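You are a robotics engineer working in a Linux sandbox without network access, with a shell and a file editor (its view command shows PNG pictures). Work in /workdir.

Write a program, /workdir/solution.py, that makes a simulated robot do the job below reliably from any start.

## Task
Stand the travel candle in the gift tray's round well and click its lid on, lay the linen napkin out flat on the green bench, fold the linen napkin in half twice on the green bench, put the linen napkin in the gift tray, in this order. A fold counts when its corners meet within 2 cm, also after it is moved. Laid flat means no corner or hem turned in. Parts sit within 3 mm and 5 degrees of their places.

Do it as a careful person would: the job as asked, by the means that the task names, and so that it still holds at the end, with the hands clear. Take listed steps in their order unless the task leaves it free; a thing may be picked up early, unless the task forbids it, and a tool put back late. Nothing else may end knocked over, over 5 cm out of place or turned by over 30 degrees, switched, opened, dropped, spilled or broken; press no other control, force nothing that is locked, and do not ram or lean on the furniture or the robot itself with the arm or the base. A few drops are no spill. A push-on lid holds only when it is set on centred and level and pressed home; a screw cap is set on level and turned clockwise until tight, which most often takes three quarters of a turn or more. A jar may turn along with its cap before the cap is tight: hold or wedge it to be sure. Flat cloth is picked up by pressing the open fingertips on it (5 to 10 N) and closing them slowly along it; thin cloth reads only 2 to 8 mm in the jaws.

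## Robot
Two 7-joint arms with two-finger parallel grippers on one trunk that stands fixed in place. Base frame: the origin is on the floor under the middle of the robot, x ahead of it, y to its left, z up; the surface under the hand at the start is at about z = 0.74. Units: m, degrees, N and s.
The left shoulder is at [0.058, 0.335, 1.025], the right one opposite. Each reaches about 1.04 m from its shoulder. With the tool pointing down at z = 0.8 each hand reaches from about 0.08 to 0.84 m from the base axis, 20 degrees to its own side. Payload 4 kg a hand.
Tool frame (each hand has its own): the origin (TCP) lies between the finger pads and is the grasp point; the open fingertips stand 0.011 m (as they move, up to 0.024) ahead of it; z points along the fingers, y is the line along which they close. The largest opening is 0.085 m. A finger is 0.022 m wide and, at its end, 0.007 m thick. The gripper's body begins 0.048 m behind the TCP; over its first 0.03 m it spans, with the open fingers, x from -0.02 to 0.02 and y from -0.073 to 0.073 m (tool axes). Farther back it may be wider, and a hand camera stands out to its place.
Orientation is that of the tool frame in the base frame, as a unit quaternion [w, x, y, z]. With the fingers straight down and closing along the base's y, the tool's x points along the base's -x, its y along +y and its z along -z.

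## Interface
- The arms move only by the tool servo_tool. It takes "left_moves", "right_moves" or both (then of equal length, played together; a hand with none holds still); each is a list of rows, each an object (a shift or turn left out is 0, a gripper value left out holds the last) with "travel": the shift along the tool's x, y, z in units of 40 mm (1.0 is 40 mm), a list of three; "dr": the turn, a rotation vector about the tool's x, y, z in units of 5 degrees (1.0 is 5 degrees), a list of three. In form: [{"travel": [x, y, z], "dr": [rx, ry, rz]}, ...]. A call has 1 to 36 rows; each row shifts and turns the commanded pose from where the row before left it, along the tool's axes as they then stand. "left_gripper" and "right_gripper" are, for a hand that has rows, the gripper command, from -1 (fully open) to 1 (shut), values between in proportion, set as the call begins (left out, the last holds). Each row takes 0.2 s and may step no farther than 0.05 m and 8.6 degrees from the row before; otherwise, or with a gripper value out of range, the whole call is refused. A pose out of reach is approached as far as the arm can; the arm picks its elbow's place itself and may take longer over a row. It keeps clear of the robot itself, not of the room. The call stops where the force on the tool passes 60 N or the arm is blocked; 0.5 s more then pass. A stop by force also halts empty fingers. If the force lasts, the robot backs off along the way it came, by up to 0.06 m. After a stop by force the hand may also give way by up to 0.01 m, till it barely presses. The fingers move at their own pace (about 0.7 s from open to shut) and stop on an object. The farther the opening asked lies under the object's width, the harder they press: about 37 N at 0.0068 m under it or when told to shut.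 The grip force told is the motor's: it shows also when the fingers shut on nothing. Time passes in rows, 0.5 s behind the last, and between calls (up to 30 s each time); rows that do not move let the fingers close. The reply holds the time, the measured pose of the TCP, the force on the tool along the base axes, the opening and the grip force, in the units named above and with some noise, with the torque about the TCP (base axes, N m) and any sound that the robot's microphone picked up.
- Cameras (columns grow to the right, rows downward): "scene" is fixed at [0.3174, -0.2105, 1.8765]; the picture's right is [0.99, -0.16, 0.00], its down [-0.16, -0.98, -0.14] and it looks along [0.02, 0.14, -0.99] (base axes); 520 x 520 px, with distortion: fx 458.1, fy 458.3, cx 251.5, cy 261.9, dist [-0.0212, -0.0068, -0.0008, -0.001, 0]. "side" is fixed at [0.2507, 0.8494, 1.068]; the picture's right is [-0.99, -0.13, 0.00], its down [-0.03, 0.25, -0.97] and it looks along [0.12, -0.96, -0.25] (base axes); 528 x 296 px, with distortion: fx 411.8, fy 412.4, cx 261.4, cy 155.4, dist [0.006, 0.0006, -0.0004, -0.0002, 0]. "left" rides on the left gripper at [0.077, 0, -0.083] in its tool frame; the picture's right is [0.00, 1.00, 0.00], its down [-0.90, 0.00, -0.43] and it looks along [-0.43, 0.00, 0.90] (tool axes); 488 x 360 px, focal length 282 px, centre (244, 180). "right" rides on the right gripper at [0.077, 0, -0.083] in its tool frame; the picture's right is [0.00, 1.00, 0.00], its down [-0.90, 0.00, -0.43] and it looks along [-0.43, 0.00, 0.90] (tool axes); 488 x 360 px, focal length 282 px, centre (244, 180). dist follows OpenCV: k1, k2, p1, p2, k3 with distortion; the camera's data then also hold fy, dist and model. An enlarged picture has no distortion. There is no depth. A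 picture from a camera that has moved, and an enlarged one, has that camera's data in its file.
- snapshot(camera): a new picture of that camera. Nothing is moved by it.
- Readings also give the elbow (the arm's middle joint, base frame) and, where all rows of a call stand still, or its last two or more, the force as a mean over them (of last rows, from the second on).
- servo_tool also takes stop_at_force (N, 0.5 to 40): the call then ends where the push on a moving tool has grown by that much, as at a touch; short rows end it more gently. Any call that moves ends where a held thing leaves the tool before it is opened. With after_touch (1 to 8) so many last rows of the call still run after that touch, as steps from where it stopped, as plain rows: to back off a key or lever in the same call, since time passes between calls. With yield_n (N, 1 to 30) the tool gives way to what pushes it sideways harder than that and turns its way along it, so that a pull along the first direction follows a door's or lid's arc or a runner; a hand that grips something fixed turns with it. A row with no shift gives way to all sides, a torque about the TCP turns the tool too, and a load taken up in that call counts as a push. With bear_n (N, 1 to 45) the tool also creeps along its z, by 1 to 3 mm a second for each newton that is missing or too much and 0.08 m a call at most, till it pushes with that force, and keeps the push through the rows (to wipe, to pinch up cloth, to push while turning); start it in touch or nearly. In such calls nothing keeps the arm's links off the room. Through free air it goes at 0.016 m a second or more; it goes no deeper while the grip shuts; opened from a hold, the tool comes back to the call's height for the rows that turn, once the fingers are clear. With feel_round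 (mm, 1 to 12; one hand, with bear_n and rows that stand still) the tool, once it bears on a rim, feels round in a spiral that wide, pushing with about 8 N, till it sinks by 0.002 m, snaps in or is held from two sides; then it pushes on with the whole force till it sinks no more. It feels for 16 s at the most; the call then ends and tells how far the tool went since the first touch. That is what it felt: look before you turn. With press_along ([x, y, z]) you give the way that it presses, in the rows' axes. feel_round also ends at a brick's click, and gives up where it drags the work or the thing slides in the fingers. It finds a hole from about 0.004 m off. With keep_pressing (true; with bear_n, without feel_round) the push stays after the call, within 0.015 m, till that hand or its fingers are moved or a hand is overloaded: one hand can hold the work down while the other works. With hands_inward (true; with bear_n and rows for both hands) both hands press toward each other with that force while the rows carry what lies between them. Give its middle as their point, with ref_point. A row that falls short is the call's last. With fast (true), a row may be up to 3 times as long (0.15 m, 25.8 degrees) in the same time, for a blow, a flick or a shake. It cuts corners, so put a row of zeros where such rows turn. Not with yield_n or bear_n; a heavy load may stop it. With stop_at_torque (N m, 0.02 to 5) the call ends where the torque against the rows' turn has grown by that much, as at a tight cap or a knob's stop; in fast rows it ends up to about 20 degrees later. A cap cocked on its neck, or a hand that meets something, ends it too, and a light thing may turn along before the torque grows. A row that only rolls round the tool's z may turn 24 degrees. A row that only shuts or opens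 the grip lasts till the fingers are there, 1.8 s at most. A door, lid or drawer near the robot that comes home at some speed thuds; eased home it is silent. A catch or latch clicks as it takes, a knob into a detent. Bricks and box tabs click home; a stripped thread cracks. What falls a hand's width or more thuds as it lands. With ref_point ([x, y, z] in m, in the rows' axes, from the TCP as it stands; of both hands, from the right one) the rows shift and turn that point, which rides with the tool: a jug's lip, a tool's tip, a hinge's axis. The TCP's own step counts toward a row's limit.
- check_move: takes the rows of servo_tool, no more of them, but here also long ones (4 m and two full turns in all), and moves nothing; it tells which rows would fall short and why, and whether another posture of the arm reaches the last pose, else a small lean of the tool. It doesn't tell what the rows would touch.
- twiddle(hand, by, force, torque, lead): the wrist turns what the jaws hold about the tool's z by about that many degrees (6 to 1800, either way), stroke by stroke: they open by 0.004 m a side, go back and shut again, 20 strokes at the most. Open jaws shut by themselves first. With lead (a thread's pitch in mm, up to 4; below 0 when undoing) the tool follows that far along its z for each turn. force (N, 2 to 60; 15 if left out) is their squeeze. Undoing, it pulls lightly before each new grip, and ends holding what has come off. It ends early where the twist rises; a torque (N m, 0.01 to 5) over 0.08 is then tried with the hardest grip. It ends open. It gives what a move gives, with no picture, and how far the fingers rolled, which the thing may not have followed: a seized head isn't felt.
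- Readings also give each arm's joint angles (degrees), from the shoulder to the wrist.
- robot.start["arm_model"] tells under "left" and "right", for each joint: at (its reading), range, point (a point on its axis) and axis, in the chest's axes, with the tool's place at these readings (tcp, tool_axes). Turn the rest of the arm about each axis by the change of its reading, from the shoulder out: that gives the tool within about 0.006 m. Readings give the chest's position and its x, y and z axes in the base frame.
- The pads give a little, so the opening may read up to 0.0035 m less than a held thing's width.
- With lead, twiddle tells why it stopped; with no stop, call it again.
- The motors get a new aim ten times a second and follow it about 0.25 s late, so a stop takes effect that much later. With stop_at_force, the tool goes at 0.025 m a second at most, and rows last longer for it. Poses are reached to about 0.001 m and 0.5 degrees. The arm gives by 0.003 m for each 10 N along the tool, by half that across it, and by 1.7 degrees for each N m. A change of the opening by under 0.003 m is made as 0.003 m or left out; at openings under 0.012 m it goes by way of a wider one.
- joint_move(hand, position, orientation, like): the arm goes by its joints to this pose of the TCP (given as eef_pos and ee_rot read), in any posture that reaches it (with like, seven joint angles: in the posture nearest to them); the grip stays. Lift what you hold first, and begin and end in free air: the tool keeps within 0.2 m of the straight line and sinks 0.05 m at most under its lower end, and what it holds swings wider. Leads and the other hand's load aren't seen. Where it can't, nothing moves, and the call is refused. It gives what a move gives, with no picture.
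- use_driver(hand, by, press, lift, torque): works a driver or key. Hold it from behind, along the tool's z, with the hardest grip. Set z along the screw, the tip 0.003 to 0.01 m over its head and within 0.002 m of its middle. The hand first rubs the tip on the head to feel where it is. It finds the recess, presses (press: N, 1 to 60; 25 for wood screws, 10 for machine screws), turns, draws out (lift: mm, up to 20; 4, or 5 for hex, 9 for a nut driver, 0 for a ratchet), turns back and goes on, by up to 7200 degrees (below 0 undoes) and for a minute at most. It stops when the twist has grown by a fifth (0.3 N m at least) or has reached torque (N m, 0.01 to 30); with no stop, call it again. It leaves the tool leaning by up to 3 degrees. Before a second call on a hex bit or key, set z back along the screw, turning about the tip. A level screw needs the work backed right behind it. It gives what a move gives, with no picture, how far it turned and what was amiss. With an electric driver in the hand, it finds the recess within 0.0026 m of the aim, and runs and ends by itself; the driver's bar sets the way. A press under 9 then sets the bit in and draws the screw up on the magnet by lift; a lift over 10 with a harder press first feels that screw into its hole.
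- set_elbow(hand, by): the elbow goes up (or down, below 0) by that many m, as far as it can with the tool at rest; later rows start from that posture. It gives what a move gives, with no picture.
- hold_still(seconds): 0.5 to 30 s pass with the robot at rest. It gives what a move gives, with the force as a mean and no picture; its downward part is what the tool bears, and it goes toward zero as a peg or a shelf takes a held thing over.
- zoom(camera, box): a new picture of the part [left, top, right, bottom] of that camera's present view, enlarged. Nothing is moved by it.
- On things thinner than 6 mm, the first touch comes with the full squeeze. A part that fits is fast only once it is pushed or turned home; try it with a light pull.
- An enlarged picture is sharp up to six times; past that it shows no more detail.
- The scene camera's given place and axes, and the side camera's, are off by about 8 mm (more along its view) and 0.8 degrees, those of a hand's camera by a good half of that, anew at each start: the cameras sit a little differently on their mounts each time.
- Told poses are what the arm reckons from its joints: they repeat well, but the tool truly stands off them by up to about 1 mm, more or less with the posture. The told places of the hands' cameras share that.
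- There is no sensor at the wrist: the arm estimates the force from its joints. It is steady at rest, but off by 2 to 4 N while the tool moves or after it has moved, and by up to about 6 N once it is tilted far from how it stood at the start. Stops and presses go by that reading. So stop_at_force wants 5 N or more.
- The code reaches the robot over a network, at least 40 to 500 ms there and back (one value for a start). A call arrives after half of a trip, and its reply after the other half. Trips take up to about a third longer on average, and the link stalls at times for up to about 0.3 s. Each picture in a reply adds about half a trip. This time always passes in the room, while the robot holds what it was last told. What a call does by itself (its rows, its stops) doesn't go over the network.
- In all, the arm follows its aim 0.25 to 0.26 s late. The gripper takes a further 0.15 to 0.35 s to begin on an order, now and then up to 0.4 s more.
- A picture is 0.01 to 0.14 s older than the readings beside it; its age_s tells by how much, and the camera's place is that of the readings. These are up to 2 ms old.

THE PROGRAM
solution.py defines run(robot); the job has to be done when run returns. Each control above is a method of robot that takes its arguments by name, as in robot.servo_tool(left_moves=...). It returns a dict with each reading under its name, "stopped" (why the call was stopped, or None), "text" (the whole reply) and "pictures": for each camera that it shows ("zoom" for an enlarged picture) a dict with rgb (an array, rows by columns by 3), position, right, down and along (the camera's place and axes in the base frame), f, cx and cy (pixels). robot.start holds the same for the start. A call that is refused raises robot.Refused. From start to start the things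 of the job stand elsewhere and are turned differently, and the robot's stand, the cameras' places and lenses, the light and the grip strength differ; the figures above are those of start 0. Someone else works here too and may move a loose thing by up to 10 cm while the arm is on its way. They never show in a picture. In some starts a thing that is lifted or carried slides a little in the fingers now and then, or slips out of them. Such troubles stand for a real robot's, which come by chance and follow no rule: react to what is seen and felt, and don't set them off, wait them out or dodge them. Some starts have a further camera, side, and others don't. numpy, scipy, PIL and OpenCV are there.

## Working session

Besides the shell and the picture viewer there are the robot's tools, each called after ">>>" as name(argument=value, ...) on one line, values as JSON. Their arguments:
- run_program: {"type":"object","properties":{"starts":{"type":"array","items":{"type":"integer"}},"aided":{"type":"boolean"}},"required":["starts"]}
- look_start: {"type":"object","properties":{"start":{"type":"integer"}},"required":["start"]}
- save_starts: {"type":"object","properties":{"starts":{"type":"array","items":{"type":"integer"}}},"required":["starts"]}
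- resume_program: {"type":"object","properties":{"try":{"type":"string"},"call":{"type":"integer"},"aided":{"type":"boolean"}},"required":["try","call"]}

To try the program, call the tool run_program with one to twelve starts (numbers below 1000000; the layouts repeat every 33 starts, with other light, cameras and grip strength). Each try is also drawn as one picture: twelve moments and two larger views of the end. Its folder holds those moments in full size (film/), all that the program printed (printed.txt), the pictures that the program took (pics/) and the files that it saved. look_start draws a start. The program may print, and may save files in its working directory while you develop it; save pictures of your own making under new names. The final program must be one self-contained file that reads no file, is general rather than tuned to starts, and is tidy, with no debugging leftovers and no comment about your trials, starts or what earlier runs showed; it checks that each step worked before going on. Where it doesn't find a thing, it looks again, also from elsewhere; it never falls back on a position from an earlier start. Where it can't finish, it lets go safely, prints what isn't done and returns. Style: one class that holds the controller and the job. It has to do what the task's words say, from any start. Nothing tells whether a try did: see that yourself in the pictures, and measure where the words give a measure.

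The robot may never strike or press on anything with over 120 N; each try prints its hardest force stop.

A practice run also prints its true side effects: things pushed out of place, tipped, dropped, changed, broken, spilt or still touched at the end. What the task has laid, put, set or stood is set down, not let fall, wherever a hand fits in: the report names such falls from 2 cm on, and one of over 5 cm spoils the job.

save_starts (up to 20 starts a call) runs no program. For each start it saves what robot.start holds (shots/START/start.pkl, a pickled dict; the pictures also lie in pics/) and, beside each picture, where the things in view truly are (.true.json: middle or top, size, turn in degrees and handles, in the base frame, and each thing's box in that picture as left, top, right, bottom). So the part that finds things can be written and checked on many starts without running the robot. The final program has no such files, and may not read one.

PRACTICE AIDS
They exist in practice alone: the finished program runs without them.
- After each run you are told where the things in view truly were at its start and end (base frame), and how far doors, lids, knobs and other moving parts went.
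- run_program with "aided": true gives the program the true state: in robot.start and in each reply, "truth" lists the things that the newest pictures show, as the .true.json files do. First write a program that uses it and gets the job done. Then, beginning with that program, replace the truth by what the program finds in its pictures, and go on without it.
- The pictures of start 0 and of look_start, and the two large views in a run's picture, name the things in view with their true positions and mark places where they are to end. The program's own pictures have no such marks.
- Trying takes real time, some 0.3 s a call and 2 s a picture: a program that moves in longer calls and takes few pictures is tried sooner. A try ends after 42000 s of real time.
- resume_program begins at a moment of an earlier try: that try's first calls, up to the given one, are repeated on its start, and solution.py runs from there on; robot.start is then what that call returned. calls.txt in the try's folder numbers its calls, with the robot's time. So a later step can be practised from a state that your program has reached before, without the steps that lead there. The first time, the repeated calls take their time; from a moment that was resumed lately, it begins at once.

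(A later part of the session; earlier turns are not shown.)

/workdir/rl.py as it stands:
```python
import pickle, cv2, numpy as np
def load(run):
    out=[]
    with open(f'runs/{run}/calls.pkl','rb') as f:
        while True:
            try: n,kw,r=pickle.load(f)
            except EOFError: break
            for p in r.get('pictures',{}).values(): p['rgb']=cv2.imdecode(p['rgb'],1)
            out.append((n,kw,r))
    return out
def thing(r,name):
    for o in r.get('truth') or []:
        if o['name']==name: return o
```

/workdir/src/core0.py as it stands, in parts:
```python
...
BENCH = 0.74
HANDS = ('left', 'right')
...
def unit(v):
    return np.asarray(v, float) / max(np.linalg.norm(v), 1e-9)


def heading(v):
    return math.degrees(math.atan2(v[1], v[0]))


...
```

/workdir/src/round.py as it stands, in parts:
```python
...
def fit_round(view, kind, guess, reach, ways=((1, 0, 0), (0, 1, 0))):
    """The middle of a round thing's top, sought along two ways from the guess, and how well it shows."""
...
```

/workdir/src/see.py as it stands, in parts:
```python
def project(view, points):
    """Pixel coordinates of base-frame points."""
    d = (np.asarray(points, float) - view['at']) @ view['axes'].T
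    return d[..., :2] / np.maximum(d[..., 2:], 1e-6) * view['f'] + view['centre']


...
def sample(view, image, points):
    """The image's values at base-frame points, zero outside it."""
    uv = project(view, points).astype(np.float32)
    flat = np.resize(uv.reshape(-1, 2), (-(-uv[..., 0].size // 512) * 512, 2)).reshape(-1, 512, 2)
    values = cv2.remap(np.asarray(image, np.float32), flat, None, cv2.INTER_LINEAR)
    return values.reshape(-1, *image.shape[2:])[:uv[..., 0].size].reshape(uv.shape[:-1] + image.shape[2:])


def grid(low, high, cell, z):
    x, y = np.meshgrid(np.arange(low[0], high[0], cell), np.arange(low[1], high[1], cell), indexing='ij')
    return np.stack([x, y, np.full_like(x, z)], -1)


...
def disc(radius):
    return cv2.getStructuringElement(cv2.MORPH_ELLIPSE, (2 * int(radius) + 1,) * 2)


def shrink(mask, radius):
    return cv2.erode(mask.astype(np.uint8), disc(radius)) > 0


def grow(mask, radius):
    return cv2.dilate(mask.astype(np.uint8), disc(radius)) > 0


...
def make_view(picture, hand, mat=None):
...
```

```bash
cd /workdir; cat > src/find.py <<'EOF'
def bench_map(views, points):
    """Which of the points are bare mat in some view, and which lie on the bench but are covered in all."""
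    bare, seen = np.zeros((2,) + points.shape[:2], bool)
    for view in views:
        shown = sample(view, view['clear'], points) > 0.99
        green = (view['warm'] < 0.22) & (np.abs(view['blue']) < 0.25) & (view['log'][..., 1] > -1.1)
        seen |= shown
        bare |= shown & (sample(view, green, points) > 0.5)
    bare = shrink(grow(bare, 2), 2)
    bench = np.zeros(bare.shape, np.uint8)
    wide = [m for m in blobs(shrink(bare, 4)) if m.sum() > 2000]
    if wide:
        cv2.fillConvexPoly(bench, cv2.convexHull(cv2.findNonZero(np.any(wide, 0).astype(np.uint8))), 1)
    bench = grow(bench, 4)
    return bare & bench, seen & ~bare & bench


def blobs(mask):
    """The mask's connected parts, the largest first."""
    _, labels, stats, _ = cv2.connectedComponentsWithStats(mask.astype(np.uint8))
    return [labels == k + 1 for k in np.argsort(-stats[1:, cv2.CC_STAT_AREA])[:12]]


def looks_like(view, kind, top):
    """Whether the round top at this place has the candle's or the lid's colours."""
    patch = grid((-0.03, -0.03), (0.0301, 0.0301), 0.001, 0)
    radius = np.linalg.norm(patch, axis=-1)
    warm, blue, light = np.moveaxis(sample(view, np.dstack([view['warm'], view['blue'], view['log'][..., 0]]), top + patch), -1, 0)
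    inside = radius < 0.018
    pink = (warm > 0.35) & (blue > 0.5 * (0.5 - warm) + 0.08)
    if kind == 'candle':
        return pink[inside].mean() > 0.85 and pink[radius > 0.027].mean() < 0.12
    uneven = np.abs(light - cv2.GaussianBlur(light, (0, 0), 2))[inside].mean()
    return pink[inside].mean() < 0.3 and (warm[inside] > 0.1).mean() > 0.95 and uneven < 0.012


def find_round(views, kind):
    """The middle of the top of the candle or the lid where it stands on the bench, or None."""
    best, found = 0.5, None
    for view in views:
        points = grid(view['at'][:2] - 0.5, view['at'][:2] + 0.5, CELL, BENCH + ROUND[kind]['height'])
        covered = bench_map([view], points)[1]
        if kind == 'candle':
            covered &= sample(view, view['blue'], points) > 0.05
        depth = cv2.distanceTransform(covered.astype(np.uint8), cv2.DIST_L2, 5) * CELL
        peaks = (depth > 0.015) & (depth < 0.036) & (depth >= cv2.dilate(depth, disc(4)))
        for blob in blobs(grow(peaks, 2)):
            top, score = fit_round(view, kind, points[blob].mean(0), 0.009)
            if score > best and looks_like(view, kind, top):
                best, found = score, top
    return found


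def find_tray(views):
    """The middle of the tray's top and the direction of its long sides, or None."""
    for view in views:
        points = grid(view['at'][:2] - 0.6, view['at'][:2] + 0.6, CELL, TRAY_TOP)
        for blob in blobs(shrink(bench_map([view], points)[1], 5))[:3]:
            corners = cv2.boxPoints(cv2.minAreaRect((points[grow(blob, 5)][:, :2] * 1000).astype(np.float32))) / 1000
            short, long = sorted(np.diff(corners[:3], axis=0), key=np.linalg.norm)
            size = np.linalg.norm([long, short], axis=1)
            if np.abs(size - TRAY_SIZE).max() < 0.025 and blob.sum() * CELL ** 2 > 0.7 * size.prod():
                return np.append(corners.mean(0), TRAY_TOP), np.append(unit(long), 0)
    return None
EOF
cat > t7.py <<'EOF'
import itertools,time,pickle,json
from scipy.optimize import least_squares
for f in ('core0','see','round','find'): exec(open(f'src/{f}.py').read())
from rl import *
np.set_printoptions(precision=0,suppress=True,linewidth=200)
ROUND={'candle':dict(radius=.023,far_drop=.005,contrast=.4,height=.04),'lid':dict(radius=.0257,far_drop=0,contrast=.4,height=.012),'well':dict(radius=.026,far_drop=0,contrast=.25)}
CELL=.002; TRAY_TOP=.764; TRAY_SIZE=np.array([.294,.222])
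def test(tag,V,T):
    s=tag
    for kind,nm in (('candle','travel candle'),('lid','travel candle lid')):
        for v in V:
            p=find_round([v],kind); c=np.array(T[nm]['centre'])
            uv=project(v,c); vis=20<uv[0]<468 and 20<uv[1]<200
            s+=f" {kind[0]}{v['hand'][0]}:"+(('MISS' if vis else '-') if p is None else ('%d'%(np.linalg.norm((p-c)[:2])*1000) if np.linalg.norm((p-c)[:2])<.015 else 'WRONG'+str(np.round(p*100))))
    t=find_tray(V); 
    s+=' tray '+('None' if t is None else str((t[0][:2]-np.array(T['gift tray']['top'][:2])+[.033,0])*1000)+'%.0f'%heading(t[1]))
    return s
def TT(s): return {o['name']:o for o in json.load(open(f'shots/{s}/pics/000_scene.true.json'))['things'] if 'top' in o or o['name']!='gift tray'}
for run in pickle.load(open('cal005.pkl','rb')):
    C=load(run); V=[make_view(C[k][2]['pictures'][h],h) for k,h in ((2,'left'),(3,'right'))]
    t=time.time(); print(test(run,V,TT(int(run[9:])%33)),round(time.time()-t,1))
for s in range(40):
    d=pickle.load(open(f'shots/{s}/start.pkl','rb'))
    r=test(str(s),[make_view(d['pictures'][h],h) for h in HANDS],TT(s))
    if 'MISS' in r or 'WRONG' in r: print(r)
EOF
time python3 t7.py
```

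```text
005_start1 cl:- cr:- ll:7 lr:- tray None 0.4
005_start10 cl:- cr:- ll:2 lr:1 tray None 0.4
005_start15 cl:MISS cr:- ll:5 lr:5 tray None 0.4
005_start17 cl:- cr:- ll:7 lr:- tray None 0.5
005_start2 cl:MISS cr:- ll:3 lr:- tray None 0.5
005_start20 cl:MISS cr:MISS ll:5 lr:- tray None 0.4
005_start21 cl:MISS cr:- ll:7 lr:8 tray None 0.6
005_start26 cl:MISS cr:- ll:6 lr:- tray [ 4. -1.]0 0.4
005_start40 cl:- cr:- ll:0 lr:- tray [-4.  3.]0 0.4
005_start45 cl:4 cr:- ll:2 lr:- tray [-0.  2.]0 0.4
005_start49 cl:- cr:- ll:3 lr:1 tray None 0.4
005_start63 cl:6 cr:5 ll:5 lr:- tray None 0.4
4 cl:4 cr:- ll:- lr:WRONG[52. 13. 75.] tray None
6 cl:7 cr:MISS ll:1 lr:- tray None
11 cl:MISS cr:- ll:3 lr:10 tray None
18 cl:9 cr:MISS ll:6 lr:- tray None
26 cl:MISS cr:- ll:6 lr:4 tray None
34 cl:MISS cr:- ll:3 lr:13 tray None
38 cl:MISS cr:5 ll:2 lr:- tray None
real	0m28.601s
user	0m27.051s
sys	0m2.607s
```

```bash
cd /workdir; ls; ls src runs 2>/dev/null; cat src/core0.py; cat src/dev.py
```

```text
cal005.pkl
mont.py
pics
rl.py
runs
shots
solution.py
src
start0
t1.py
t2.py
t3.py
t4.py
t5.py
t6.py
t7.py
v
runs:
003_start0
004_start0
004_start11
004_start12
004_start2
004_start3
004_start4
004_start8
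004_start9
005_start1
005_start10
005_start15
005_start17
005_start2
005_start20
005_start21
005_start26
005_start40
005_start45
005_start49
005_start63

src:
base0.py
core0.py
dev.py
e2.py
find.py
round.py
see.py
import math

import cv2
import numpy as np
from scipy.spatial.transform import Rotation

BENCH = 0.74
HANDS = ('left', 'right')
SIDE = {'left': 1, 'right': -1}
CAMERA_AT = np.array([0.077, 0.0, -0.083])
FINGERS_DOWN = np.diag([-1.0, 1.0, -1.0])


def pose(xy, z, yaw, lean=(0.0, 0.0)):
    return np.array([xy[0], xy[1], z, yaw, lean[0], lean[1]], float)


def axes(p):
    lean = Rotation.from_rotvec([p[5], -p[4], 0.0], degrees=True)
    return (lean * Rotation.from_euler('z', p[3], degrees=True)).as_matrix() @ FINGERS_DOWN


def unit(v):
    return np.asarray(v, float) / max(np.linalg.norm(v), 1e-9)


def heading(v):
    return math.degrees(math.atan2(v[1], v[0]))


def toward(angle):
    return np.array([math.cos(math.radians(angle)), math.sin(math.radians(angle))])


def tip_ahead(width):
    return float(np.interp(width, [0.0, 0.03, 0.05, 0.06, 0.085], [0.0245, 0.0235, 0.0205, 0.0185, 0.011]))


class Core:
    def __init__(self, robot):
        self.robot, self.now = robot, robot.start

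    def frame(self, hand):
        w, x, y, z = self.now[hand + '_ee_rot']
        return np.array(self.now[hand + '_eef_pos']), Rotation.from_quat([x, y, z, w]).as_matrix()

    def at(self, hand):
        p, R = self.frame(hand)
        lean = unit(R[:2, 2]) * math.degrees(math.atan2(np.linalg.norm(R[:2, 2]), -R[2, 2]))
        upright = axes(pose(p, 0, 0, lean)).T @ R
        yaw = -heading(upright[:2, 0])
        s = SIDE[hand]
        return pose(p, p[2], s * ((s * yaw + 50) % 360 - 50), lean)

    def width(self, hand):
        return self.now[hand + '_width']

    def move(self, paths, step=0.048, turn=8.3, width=None, rows=1, **options):
        legs = {h: np.vstack([self.at(h), np.atleast_2d(w)]) for h, w in paths.items()}
        count = max(len(w) for w in legs.values())
        legs = {h: np.vstack([w] + [w[-1:]] * (count - len(w))) for h, w in legs.items()}
        d = np.array([np.diff(w, axis=0) for w in legs.values()])
        need = np.maximum(np.linalg.norm(d[..., :3], axis=2) / step, (np.abs(d[..., 3]) + np.linalg.norm(d[..., 4:], axis=2)) / turn).max(0)
        knots = np.concatenate([[0], np.cumsum(need + 1e-6)])
        n = max(rows, math.ceil(knots[-1] - 1e-3))
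        moves = {}
        for h, w in legs.items():
            way = np.column_stack([np.interp(np.linspace(0, knots[-1], n + 1), knots, c) for c in w.T])
            moves[h] = [{'travel': (axes(a).T @ (b - a)[:3] / 0.04).tolist(),
                         'dr': (Rotation.from_matrix(axes(a).T @ axes(b)).as_rotvec(degrees=True) / 5).tolist()}
                        for a, b in zip(way, way[1:])]
        if width is not None:
            for h in paths:
                options[h + '_gripper'] = float(np.clip(1 - 2 * (width[h] if isinstance(width, dict) else width) / 0.085, -1, 1))
        for k in range(0, n, 36):
            self.now = self.robot.servo_tool(**{h + '_moves': m[k:k + 36] for h, m in moves.items()}, **options)
            if self.now['stopped']:
                break
        return self.now['stopped']

    def hold(self, hands, rows=1, **options):
        return self.move({h: self.at(h) for h in hands}, rows=rows, **options)

    def snap(self, hand):
        return self.robot.snapshot(camera=hand)['pictures'][hand]

    def over(self, hand, xy, height, yaw):
        """pose that puts the camera straight above xy"""
        off = axes(pose((0, 0), 0, yaw)) @ CAMERA_AT
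        return pose(np.asarray(xy[:2]) - off[:2], height, yaw)


# ---------------------------------------------------------------- development wrapper
import pickle as _pickle, time as _time, traceback as _tb, builtins as _bi


class _Logged:
    def __init__(self, robot):
        self._r, self.start, self.Refused, self.n = robot, robot.start, robot.Refused, 0
        self.log = open('log.txt', 'w', buffering=1)
        self.dump = open('calls.pkl', 'wb')
        self.truth = robot.start.get('truth')
        self._save('start', {}, robot.start)

    def _save(self, name, kw, r):
        r = dict(r)
        r['pictures'] = {c: dict(p, rgb=cv2.imencode('.png', p['rgb'])[1]) for c, p in r.get('pictures', {}).items()}
        _pickle.dump((name, kw, r), self.dump); self.dump.flush()

    def __getattr__(self, name):
        def call(**kw):
            t = _time.time()
            r = getattr(self._r, name)(**kw)
            self.n += 1
            self._save(name, kw, r)
            if r.get('truth') and r.get('pictures'): self.truth = r['truth']
            args = {k: (len(v) if k.endswith('moves') else np.round(v, 3).tolist() if not isinstance(v, (str, bool)) else v) for k, v in kw.items()}
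            s = f'#{self.n} {name} {args} real {_time.time() - t:.0f}'
            if 'time_s' in r:
                s += f" t={r['time_s']}"
                for h in ('left', 'right'):
                    if h + '_moves' in kw or kw.get('hand') == h:
                        s += f" | {h[0]} {r[h + '_eef_pos']} F{r[h + '_wrist_force']} w{r[h + '_width']} g{r[h + '_grasp_force']}"
                extra = [l for l in r['text'].split('\n') if not l.startswith(('time_s', 'left_', 'right_', 'chest', 'left joints', 'right joints'))]
                if extra: s += ' || ' + ' / '.join(extra)
            elif name == 'check_move':
                s += ' ' + r['text']
            elif r.get('truth'):
                for o in r['truth']:
                    if o['name'] == 'linen napkin': s += f" nap {o['own_corners']} open {o['lies_open']} top {o['top_z']}"
                    elif o['name'].startswith('travel') and getattr(self, 'parts', True): s += f" {o['name'][-3:]} {o['centre']} tilt {o['tilt']}"
            self.log.write(s + '\n')
            return r
        return call

    def thing(self, name):
        for o in self.truth or []:
            if o['name'] == name: return o


_LOG = []


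def note(*a):
    s = ' '.join(str(np.round(x, 4).tolist()) if isinstance(x, (np.ndarray, np.floating, float)) else str(x) for x in a)
    if _LOG: _LOG[0].write('    ' + s + '\n')
    else: _bi.print('    ' + s)


_run = run


def run(robot):
    r = _Logged(robot)
    _LOG[:] = [r.log]
    try:
        _run(r)
    except Exception:
        note(_tb.format_exc())
        print(_tb.format_exc()[-400:])
```

```bash
cd /workdir; cat src/see.py; cat src/round.py; cat src/find.py
```

```text
def project(view, points):
    """Pixel coordinates of base-frame points."""
    d = (np.asarray(points, float) - view['at']) @ view['axes'].T
    return d[..., :2] / np.maximum(d[..., 2:], 1e-6) * view['f'] + view['centre']


def rays(view, pixels):
    """Base-frame directions through pixels."""
    d = (np.asarray(pixels, float) - view['centre']) / view['f']
    return np.concatenate([d, np.ones_like(d[..., :1])], -1) @ view['axes']


def on_plane(view, pixels, z):
    d = rays(view, pixels)
    return view['at'] + d * ((z - view['at'][2]) / d[..., 2:])


def sample(view, image, points):
    """The image's values at base-frame points, zero outside it."""
    uv = project(view, points).astype(np.float32)
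    flat = np.resize(uv.reshape(-1, 2), (-(-uv[..., 0].size // 512) * 512, 2)).reshape(-1, 512, 2)
    values = cv2.remap(np.asarray(image, np.float32), flat, None, cv2.INTER_LINEAR)
    return values.reshape(-1, *image.shape[2:])[:uv[..., 0].size].reshape(uv.shape[:-1] + image.shape[2:])


def grid(low, high, cell, z):
    x, y = np.meshgrid(np.arange(low[0], high[0], cell), np.arange(low[1], high[1], cell), indexing='ij')
    return np.stack([x, y, np.full_like(x, z)], -1)


def blur(image, sigma):
    return cv2.GaussianBlur(np.asarray(image, np.float32), (0, 0), sigma)


def disc(radius):
    return cv2.getStructuringElement(cv2.MORPH_ELLIPSE, (2 * int(radius) + 1,) * 2)


def shrink(mask, radius):
    return cv2.erode(mask.astype(np.uint8), disc(radius)) > 0


def grow(mask, radius):
    return cv2.dilate(mask.astype(np.uint8), disc(radius)) > 0


def remount(view, error):
    """The view with its camera shifted and turned by error, in the camera's own axes."""
    at, told = view['told']
    return dict(view, at=at + error[:3] @ told, axes=Rotation.from_rotvec(error[3:]).as_matrix() @ told)


def make_view(picture, hand, mat=None):
    told = np.array([picture['right'], picture['down'], picture['along']], float)
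    rgb = np.asarray(picture['rgb'], np.float32)
    view = {'hand': hand, 'told': (np.array(picture['position'], float), told), 'f': picture['f'],
            'centre': np.array([picture['cx'], picture['cy']]) - 0.5, 'rgb': rgb}
    v, u = (np.indices(rgb.shape[:2]) - view['centre'][::-1, None, None]) / view['f']
    view['clear'] = (v < 0.10) | (np.abs(u) < 0.25)
    soft = np.log(blur(rgb, 0.8) + 4)
    chroma = soft[..., [0, 2]] - soft[..., 1:2]
    green = view['clear'] & (chroma[..., 0] < -0.1) & (chroma[..., 1] < 0.1) & (soft[..., 1] > 3.5)
    view['mat'] = np.median(soft[green], 0) if mat is None else mat
    view['log'] = soft - view['mat']
    view['warm'] = view['log'][..., 0] - view['log'][..., 1]
    view['blue'] = view['log'][..., 2] - view['log'][..., 1]
    return remount(view, np.zeros(6))


def mat_texture(view, points):
    """The mat's mottling seen from above, and where the view shows it."""
    bare = view['clear'] & (np.abs(view['warm']) < 0.22) & (np.abs(view['blue']) < 0.2) & (view['log'][..., 1] > -0.6)
    bare &= rays(view, np.indices(bare.shape)[::-1].transpose(1, 2, 0))[..., 2] < -0.55
    seen = shrink(grow(sample(view, bare, points) > 0.5, 3), 8)
    grey = sample(view, view['log'].mean(2), points) * seen
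    band = blur(grey, 1.0) / (blur(seen, 1.0) + 1e-3) - blur(grey, 5) / (blur(seen, 5) + 1e-3)
    return (np.clip(band, -0.06, 0.06) * seen).astype(np.float32), seen


def mat_matches(views, points, reach, half=20):
    """Pixel pairs that show the same patch of the mat in two views."""
    maps = [mat_texture(v, points) for v in views]
    cell, found = points[1, 0, 0] - points[0, 0, 0], []
    for a, b in itertools.combinations(range(len(views)), 2):
        both = cv2.blur((maps[a][1] & maps[b][1]).astype(np.float32), (2 * half + 1,) * 2)
        wide, here, there = half + reach, [], []
        for i, j in itertools.product(range(wide, both.shape[0] - wide, half), range(wide, both.shape[1] - wide, half)):
            if both[i, j] < 0.85:
                continue
            score = cv2.matchTemplate(maps[b][0][i - wide:i + wide + 1, j - wide:j + wide + 1],
                                      maps[a][0][i - half:i + half + 1, j - half:j + half + 1], cv2.TM_CCOEFF_NORMED)
            p, q = np.unravel_index(score.argmax(), score.shape)
            if score[p, q] > 0.5 and 0 < min(p, q) and max(p, q) < 2 * reach:
                shift = [k - reach + (lo - hi) / (2 * (lo + hi) - 4 * score[p, q] - 1e-9)
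                         for k, lo, hi in ((p, score[p - 1, q], score[p + 1, q]), (q, score[p, q - 1], score[p, q + 1]))]
                here.append(points[i, j])
                there.append(points[i, j] + [shift[0] * cell, shift[1] * cell, 0])
        if here:
            found.append((a, b, project(views[a], here), project(views[b], there)))
    return found


def mount_errors(views):
    """How each hand's camera sits off its told place, from overlapping views of the mat."""
    spots = np.array([v['at'][:2] for v in views])
    points = grid(spots.min(0) - 0.25, spots.max(0) + 0.25, 0.0015, BENCH)
    spread, errors = np.tile([0.004] * 3 + [0.008] * 3, 2), np.zeros(12)

    def mounted(e):
        return [remount(v, e.reshape(2, 6)[HANDS.index(v['hand'])]) for v in views]

    def misfit(e, matches):
        m = mounted(e * spread)
        gaps = [(on_plane(m[a], p, BENCH) - on_plane(m[b], q, BENCH))[:, :2].ravel() / 0.0006 for a, b, p, q in matches]
        return np.concatenate(gaps + [e])

    for reach in (14, 4):
        matches = mat_matches(mounted(errors * spread), points, reach)
        for scale in (8, 1):
            errors = least_squares(misfit, errors, args=(matches,), loss='cauchy', f_scale=scale).x
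    gaps = misfit(errors, matches)[:-12]
    return dict(zip(HANDS, (errors * spread).reshape(2, 6))), int((np.abs(gaps) < 2).sum()) // 2, np.median(np.abs(gaps)) * 0.6
def outline_score(view, kind, centres, gap):
    """How well the edge of a round thing shows, were the middle of its top at each of the centres."""
    radius, far_drop = ROUND[kind]['radius'], ROUND[kind]['far_drop']
    angles = np.linspace(0, 2 * np.pi, 48, endpoint=False)
    out = np.column_stack([np.cos(angles), np.sin(angles), np.zeros(48)])
    middle = centres.reshape(-1, 3).mean(0)
    far = out @ (middle + radius * out - view['at']).T
    edge = radius * out - np.outer(np.diag(far) > 0, [0, 0, far_drop])
    image = view['blue'][..., None] if kind == 'candle' else view['log']
    image = np.dstack([image, np.ones(image.shape[:2])])
    inner, outer = (sample(view, image, centres[..., None, :] + edge + s * gap * out) for s in (-1, 1))
    step = (inner - outer)[..., :-1]
    step = {'candle': step[..., 0], 'well': -step.mean(-1), 'lid': np.linalg.norm(step, axis=-1)}[kind]
    return (np.tanh(step / ROUND[kind]['contrast']) * (inner[..., -1] * outer[..., -1] > 0.99)).mean(-1)


def fit_round(view, kind, guess, reach, ways=((1, 0, 0), (0, 1, 0))):
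    """The middle of a round thing's top, sought along two ways from the guess, and how well it shows."""
    centre = np.array(guess, float)
    for span, cell, gap in ((reach, 0.001, 0.0016), (0.0016, 0.0002, 0.0008)):
        steps = grid((-span, -span), (span + 1e-6, span + 1e-6), cell, 0)[..., :2]
        centres = centre + steps @ np.asarray(ways, float)
        score = outline_score(view, kind, centres, gap)
        centre = centres[np.unravel_index(score.argmax(), score.shape)]
    return centre, float(outline_score(view, kind, centre, 0.0016))
def bench_map(views, points):
    """Which of the points are bare mat in some view, and which lie on the bench but are covered in all."""
    bare, seen = np.zeros((2,) + points.shape[:2], bool)
    for view in views:
        shown = sample(view, view['clear'], points) > 0.99
        green = (view['warm'] < 0.22) & (np.abs(view['blue']) < 0.25) & (view['log'][..., 1] > -1.1)
        seen |= shown
        bare |= shown & (sample(view, green, points) > 0.5)
    bare = shrink(grow(bare, 2), 2)
    bench = np.zeros(bare.shape, np.uint8)
    wide = [m for m in blobs(shrink(bare, 4)) if m.sum() > 2000]
    if wide:
        cv2.fillConvexPoly(bench, cv2.convexHull(cv2.findNonZero(np.any(wide, 0).astype(np.uint8))), 1)
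    bench = grow(bench, 4)
    return bare & bench, seen & ~bare & bench


def blobs(mask):
    """The mask's connected parts, the largest first."""
    _, labels, stats, _ = cv2.connectedComponentsWithStats(mask.astype(np.uint8))
    return [labels == k + 1 for k in np.argsort(-stats[1:, cv2.CC_STAT_AREA])[:12]]


def looks_like(view, kind, top):
    """Whether the round top at this place has the candle's or the lid's colours."""
    patch = grid((-0.03, -0.03), (0.0301, 0.0301), 0.001, 0)
    radius = np.linalg.norm(patch, axis=-1)
    warm, blue, light = np.moveaxis(sample(view, np.dstack([view['warm'], view['blue'], view['log'][..., 0]]), top + patch), -1, 0)
    inside = radius < 0.018
    pink = (warm > 0.35) & (blue > 0.5 * (0.5 - warm) + 0.08)
    if kind == 'candle':
        return pink[inside].mean() > 0.85 and pink[radius > 0.027].mean() < 0.12
    uneven = np.abs(light - cv2.GaussianBlur(light, (0, 0), 2))[inside].mean()
    return pink[inside].mean() < 0.3 and (warm[inside] > 0.1).mean() > 0.95 and uneven < 0.012


def find_round(views, kind):
    """The middle of the top of the candle or the lid where it stands on the bench, or None."""
    best, found = 0.5, None
    for view in views:
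        points = grid(view['at'][:2] - 0.5, view['at'][:2] + 0.5, CELL, BENCH + ROUND[kind]['height'])
        covered = bench_map([view], points)[1]
        if kind == 'candle':
            covered &= sample(view, view['blue'], points) > 0.05
        depth = cv2.distanceTransform(covered.astype(np.uint8), cv2.DIST_L2, 5) * CELL
        peaks = (depth > 0.015) & (depth < 0.036) & (depth >= cv2.dilate(depth, disc(4)))
        for blob in blobs(grow(peaks, 2)):
            top, score = fit_round(view, kind, points[blob].mean(0), 0.009)
            if score > best and looks_like(view, kind, top):
                best, found = score, top
    return found


def find_tray(views):
    """The middle of the tray's top and the direction of its long sides, or None."""
    for view in views:
        points = grid(view['at'][:2] - 0.6, view['at'][:2] + 0.6, CELL, TRAY_TOP)
        for blob in blobs(shrink(bench_map([view], points)[1], 5))[:3]:
            corners = cv2.boxPoints(cv2.minAreaRect((points[grow(blob, 5)][:, :2] * 1000).astype(np.float32))) / 1000
            short, long = sorted(np.diff(corners[:3], axis=0), key=np.linalg.norm)
            size = np.linalg.norm([long, short], axis=1)
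            if np.abs(size - TRAY_SIZE).max() < 0.025 and blob.sum() * CELL ** 2 > 0.7 * size.prod():
                return np.append(corners.mean(0), TRAY_TOP), np.append(unit(long), 0)
    return None
```

```bash
cd /workdir; cat src/e2.py; cat t7.py; cat rl.py; cat mont.py
```

```text
def run(robot):
    c = Core(robot)
    T = robot.thing
    cand0 = np.array(T('travel candle')['centre']); lid0 = np.array(T('travel candle lid')['centre'])
    tray = [o for o in robot.truth if o['name'] == 'gift tray' and 'top' in o][0]['top']
    well = np.array([tray[0] - 0.144, tray[1]])
    c.move({'left': pose((0.33, 0.22), 1.1, 0), 'right': pose((0.33, -0.22), 1.1, 0)})
    c.snap('left'); c.snap('right')
    mid = np.array([well[0] + 0.12, well[1] + 0.45])
    mid[0] = min(mid[0], 0.55)
    # calibration views
    spot = {'left': np.array([mid[0], 0.25]), 'right': np.array([mid[0], -0.2])}
    for yaw, z in ((10, 1.0), (10, 0.9), (100, 0.92), (190, 0.92)):
        c.move({h: pose(spot[h], z, SIDE[h] * yaw) for h in HANDS}, turn=24, step=0.1, fast=True)
        c.snap('left'); c.snap('right')
    c.move({'left': c.over('left', cand0, 0.86, 100), 'right': c.over('right', well, 0.86, -100)}, turn=24, step=0.1, fast=True)
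    c.snap('left'); c.snap('right')
    c.move({'left': c.over('left', lid0, 0.86, 10), 'right': c.over('right', well, 0.86, -10)})
    c.snap('left'); c.snap('right')
    relay = np.array([well[0] + 0.03, well[1] + 0.24])
    home = {'left': pose((0.35, 0.35), 0.95, 10), 'right': pose((0.35, max(well[1], -0.4)), 0.95, -10)}

    def pick(h, name, zt, w):
        c.snap(h)
        p = np.array(T(name)['centre']) if T(name) else (cand0 if name == 'travel candle' else lid0)
        yaw = SIDE[h] * 10
        c.move({h: c.over(h, p, 0.86, yaw)}, width=0.075)
        c.snap(h)
        p = np.array(T(name)['centre'])
        c.move({h: pose(p, 0.83, yaw)})
        c.snap(h)
        p = np.array(T(name)['centre'])
        c.move({h: pose(p, zt + tip_ahead(w), yaw)}, step=0.03)
        c.snap(h)
        c.hold([h], 4, width=w - 0.008)
        c.snap(h)
        c.move({h: pose(p, 0.88, yaw)})
        c.snap(h)
        return yaw

    for name, zt, w in (('travel candle', 0.762, 0.049), ('travel candle lid', 0.7415, 0.054)):
        p = cand0 if name == 'travel candle' else lid0
        if np.linalg.norm(p[:2] - [0.058, -0.335]) > 0.68:
            c.move({'right': home['right']})
            yaw = pick('left', name, zt, w)
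            r = relay.copy()
            while np.linalg.norm(r - [0.058, 0.335]) > 0.68: r[1] += 0.02
            c.move({'left': pose(r, 0.88, yaw)})
            c.snap('left')
            c.move({'left': pose(r, zt + tip_ahead(w) + 0.012, yaw)})
            c.move({'left': pose(r, zt + tip_ahead(w) - 0.004, yaw)}, step=0.003, stop_at_force=6)
            c.hold(['left'], 3, width=0.075)
            c.move({'left': pose(r, 0.88, yaw)})
            c.snap('left')
            p = np.array(T(name)['centre'])
        c.move({'left': home['left']})
        c.move({'right': c.over('right', p, 0.9, -10)})
        yaw = pick('right', name, zt, w)
        c.move({'right': c.over('right', well, 0.88, yaw)})
        c.snap('right')
        if name.endswith('lid'):
            well = np.array(T('travel candle')['centre'][:2])
        c.move({'right': pose(well, 0.835, yaw)})
        c.snap('right')
        held = np.array(T(name)['centre']) - c.at('right')[:3]
        note('held', held)
        if name.endswith('lid'):
            c.move({'right': pose(well - held[:2], 0.785 + 0.006 + 0.006 - held[2], yaw)})
            c.snap('right')
            c.move({'right': pose(well - held[:2], 0.77 - held[2], yaw)}, step=0.002, stop_at_force=8)
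            c.snap('right')
            c.hold(['right'], 8, bear_n=30)
            c.snap('right')
        else:
            c.move({'right': pose(well - held[:2], 0.764 + 0.02 + 0.006 - held[2], yaw)})
            c.snap('right')
            c.move({'right': pose(well - held[:2], 0.76 - held[2], yaw)}, step=0.004, stop_at_force=6)
            c.snap('right')
        c.hold(['right'], 3, width=0.075)
        c.move({'right': [pose(well, 0.86, yaw), c.over('right', well, 0.86, yaw)]})
        c.snap('right')
    c.move({'right': pose(well, 0.825, yaw)}, width=0)
    c.move({'right': pose(well, 0.79, yaw)}, step=0.002, stop_at_force=8)
    c.hold(['right'], 10, bear_n=45)
    c.move({'right': [pose(well, 0.86, yaw), c.over('right', well, 0.86, yaw)]}, width=0.085)
    c.snap('right')
import itertools,time,pickle,json
from scipy.optimize import least_squares
for f in ('core0','see','round','find'): exec(open(f'src/{f}.py').read())
from rl import *
np.set_printoptions(precision=0,suppress=True,linewidth=200)
ROUND={'candle':dict(radius=.023,far_drop=.005,contrast=.4,height=.04),'lid':dict(radius=.0257,far_drop=0,contrast=.4,height=.012),'well':dict(radius=.026,far_drop=0,contrast=.25)}
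CELL=.002; TRAY_TOP=.764; TRAY_SIZE=np.array([.294,.222])
def test(tag,V,T):
    s=tag
    for kind,nm in (('candle','travel candle'),('lid','travel candle lid')):
        for v in V:
            p=find_round([v],kind); c=np.array(T[nm]['centre'])
            uv=project(v,c); vis=20<uv[0]<468 and 20<uv[1]<200
            s+=f" {kind[0]}{v['hand'][0]}:"+(('MISS' if vis else '-') if p is None else ('%d'%(np.linalg.norm((p-c)[:2])*1000) if np.linalg.norm((p-c)[:2])<.015 else 'WRONG'+str(np.round(p*100))))
    t=find_tray(V); 
    s+=' tray '+('None' if t is None else str((t[0][:2]-np.array(T['gift tray']['top'][:2])+[.033,0])*1000)+'%.0f'%heading(t[1]))
    return s
def TT(s): return {o['name']:o for o in json.load(open(f'shots/{s}/pics/000_scene.true.json'))['things'] if 'top' in o or o['name']!='gift tray'}
for run in pickle.load(open('cal005.pkl','rb')):
    C=load(run); V=[make_view(C[k][2]['pictures'][h],h) for k,h in ((2,'left'),(3,'right'))]
    t=time.time(); print(test(run,V,TT(int(run[9:])%33)),round(time.time()-t,1))
for s in range(40):
    d=pickle.load(open(f'shots/{s}/start.pkl','rb'))
    r=test(str(s),[make_view(d['pictures'][h],h) for h in HANDS],TT(s))
    if 'MISS' in r or 'WRONG' in r: print(r)
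import pickle, cv2, numpy as np
def load(run):
    out=[]
    with open(f'runs/{run}/calls.pkl','rb') as f:
        while True:
            try: n,kw,r=pickle.load(f)
            except EOFError: break
            for p in r.get('pictures',{}).values(): p['rgb']=cv2.imdecode(p['rgb'],1)
            out.append((n,kw,r))
    return out
def thing(r,name):
    for o in r.get('truth') or []:
        if o['name']==name: return o
import sys
from PIL import Image, ImageDraw
def mont(files, out, cols=3, w=488):
    ims=[]
    for f in files:
        im=Image.open(f).convert('RGB'); im=im.resize((w,round(im.height*w/im.width)), Image.LANCZOS)
        ImageDraw.Draw(im).text((4,4),'/'.join(f.split('/')[-3::2])[-48:],fill=(255,255,0)); ims.append(im)
    rows=[ims[i:i+cols] for i in range(0,len(ims),cols)]
    W=Image.new('RGB',(w*min(cols,len(ims)),sum(max(i.height for i in r) for r in rows)))
    y=0
    for r in rows:
        for k,im in enumerate(r): W.paste(im,(k*w,y))
        y+=max(i.height for i in r)
    W.save(out)
if __name__=='__main__':
    mont(sys.argv[4:],sys.argv[1],int(sys.argv[2]),int(sys.argv[3]))
```

```bash
cd /workdir; ls runs/005_start1 runs/005_start1/pics | head -60; cat runs/004_start0/log.txt | cut -c1-420; python -c "
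import json
d=json.load(open('shots/0/pics/000_scene.true.json'))
for o in d['things']: print(o)
"
```

```text
runs/005_start1:
calls.pkl
calls.txt
film
film.png
log.txt
pics
printed.txt
solution.py

runs/005_start1/pics:
000_left.json
000_left.png
000_right.json
000_right.png
000_scene.json
000_scene.png
000_side.json
000_side.png
002_left.json
002_left.png
003_right.json
003_right.png
005_left.json
005_left.png
006_right.json
006_right.png
009_left.json
009_left.png
010_right.json
010_right.png
012_left.json
012_left.png
013_right.json
013_right.png
015_left.json
015_left.png
016_right.json
016_right.png
019_left.json
019_left.png
020_right.json
020_right.png
022_left.json
022_left.png
023_right.json
023_right.png
026_left.json
026_left.png
028_left.json
028_left.png
030_left.json
030_left.png
032_left.json
032_left.png
035_left.json
035_left.png
037_left.json
037_left.png
039_left.json
{'name': 'travel candle', 'centre': [0.363, 0.326, 0.76], 'size': [0.049, 0.049, 0.04], 'yaw': 180.0, 'tilt': 0, 'foot_top_z': [0.74, 0.78], 'box': [223, 109, 243, 133]}
{'name': 'travel candle lid', 'centre': [0.359, 0.156, 0.746], 'size': [0.054, 0.054, 0.012], 'yaw': 144.0, 'tilt': 0, 'foot_top_z': [0.74, 0.752], 'box': [232, 175, 252, 196]}
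{'name': 'linen napkin', 'centre': [0.574, 0.155, 0.767], 'corners': [[0.483, 0.133, 0.741], [0.624, 0.09, 0.76], [0.678, 0.235, 0.754], [0.489, 0.206, 0.744]], 'top_z': 0.818, 'own_corners': [[0.489, 0.206, 0.744], [0.516, 0.095, 0.741], [0.524, 0.097, 0.741], [0.669, 0.235, 0.741]], 'lies_open': 0.2, 'box': [287, 130, 358, 201]}
{'name': 'green bench', 'top': [0.594, -0.1, 0.74], 'size': [1.42, 0.68], 'yaw': -90.0}
{'name': 'gift tray', 'top': [0.482, -0.435, 0.745], 'size': [0.21, 0.216], 'yaw': -90.0}cat: runs/004_start0/log.txt: No such file or directory
```

```bash
cd /workdir; python mont.py v/m.png 4 488 $(for s in 1 10 15 17 2 20 21 26 40 45 49 63; do ls runs/005_start$s/pics/*left*.png | sed -n 3p; done)
```

```text
(no output)
```

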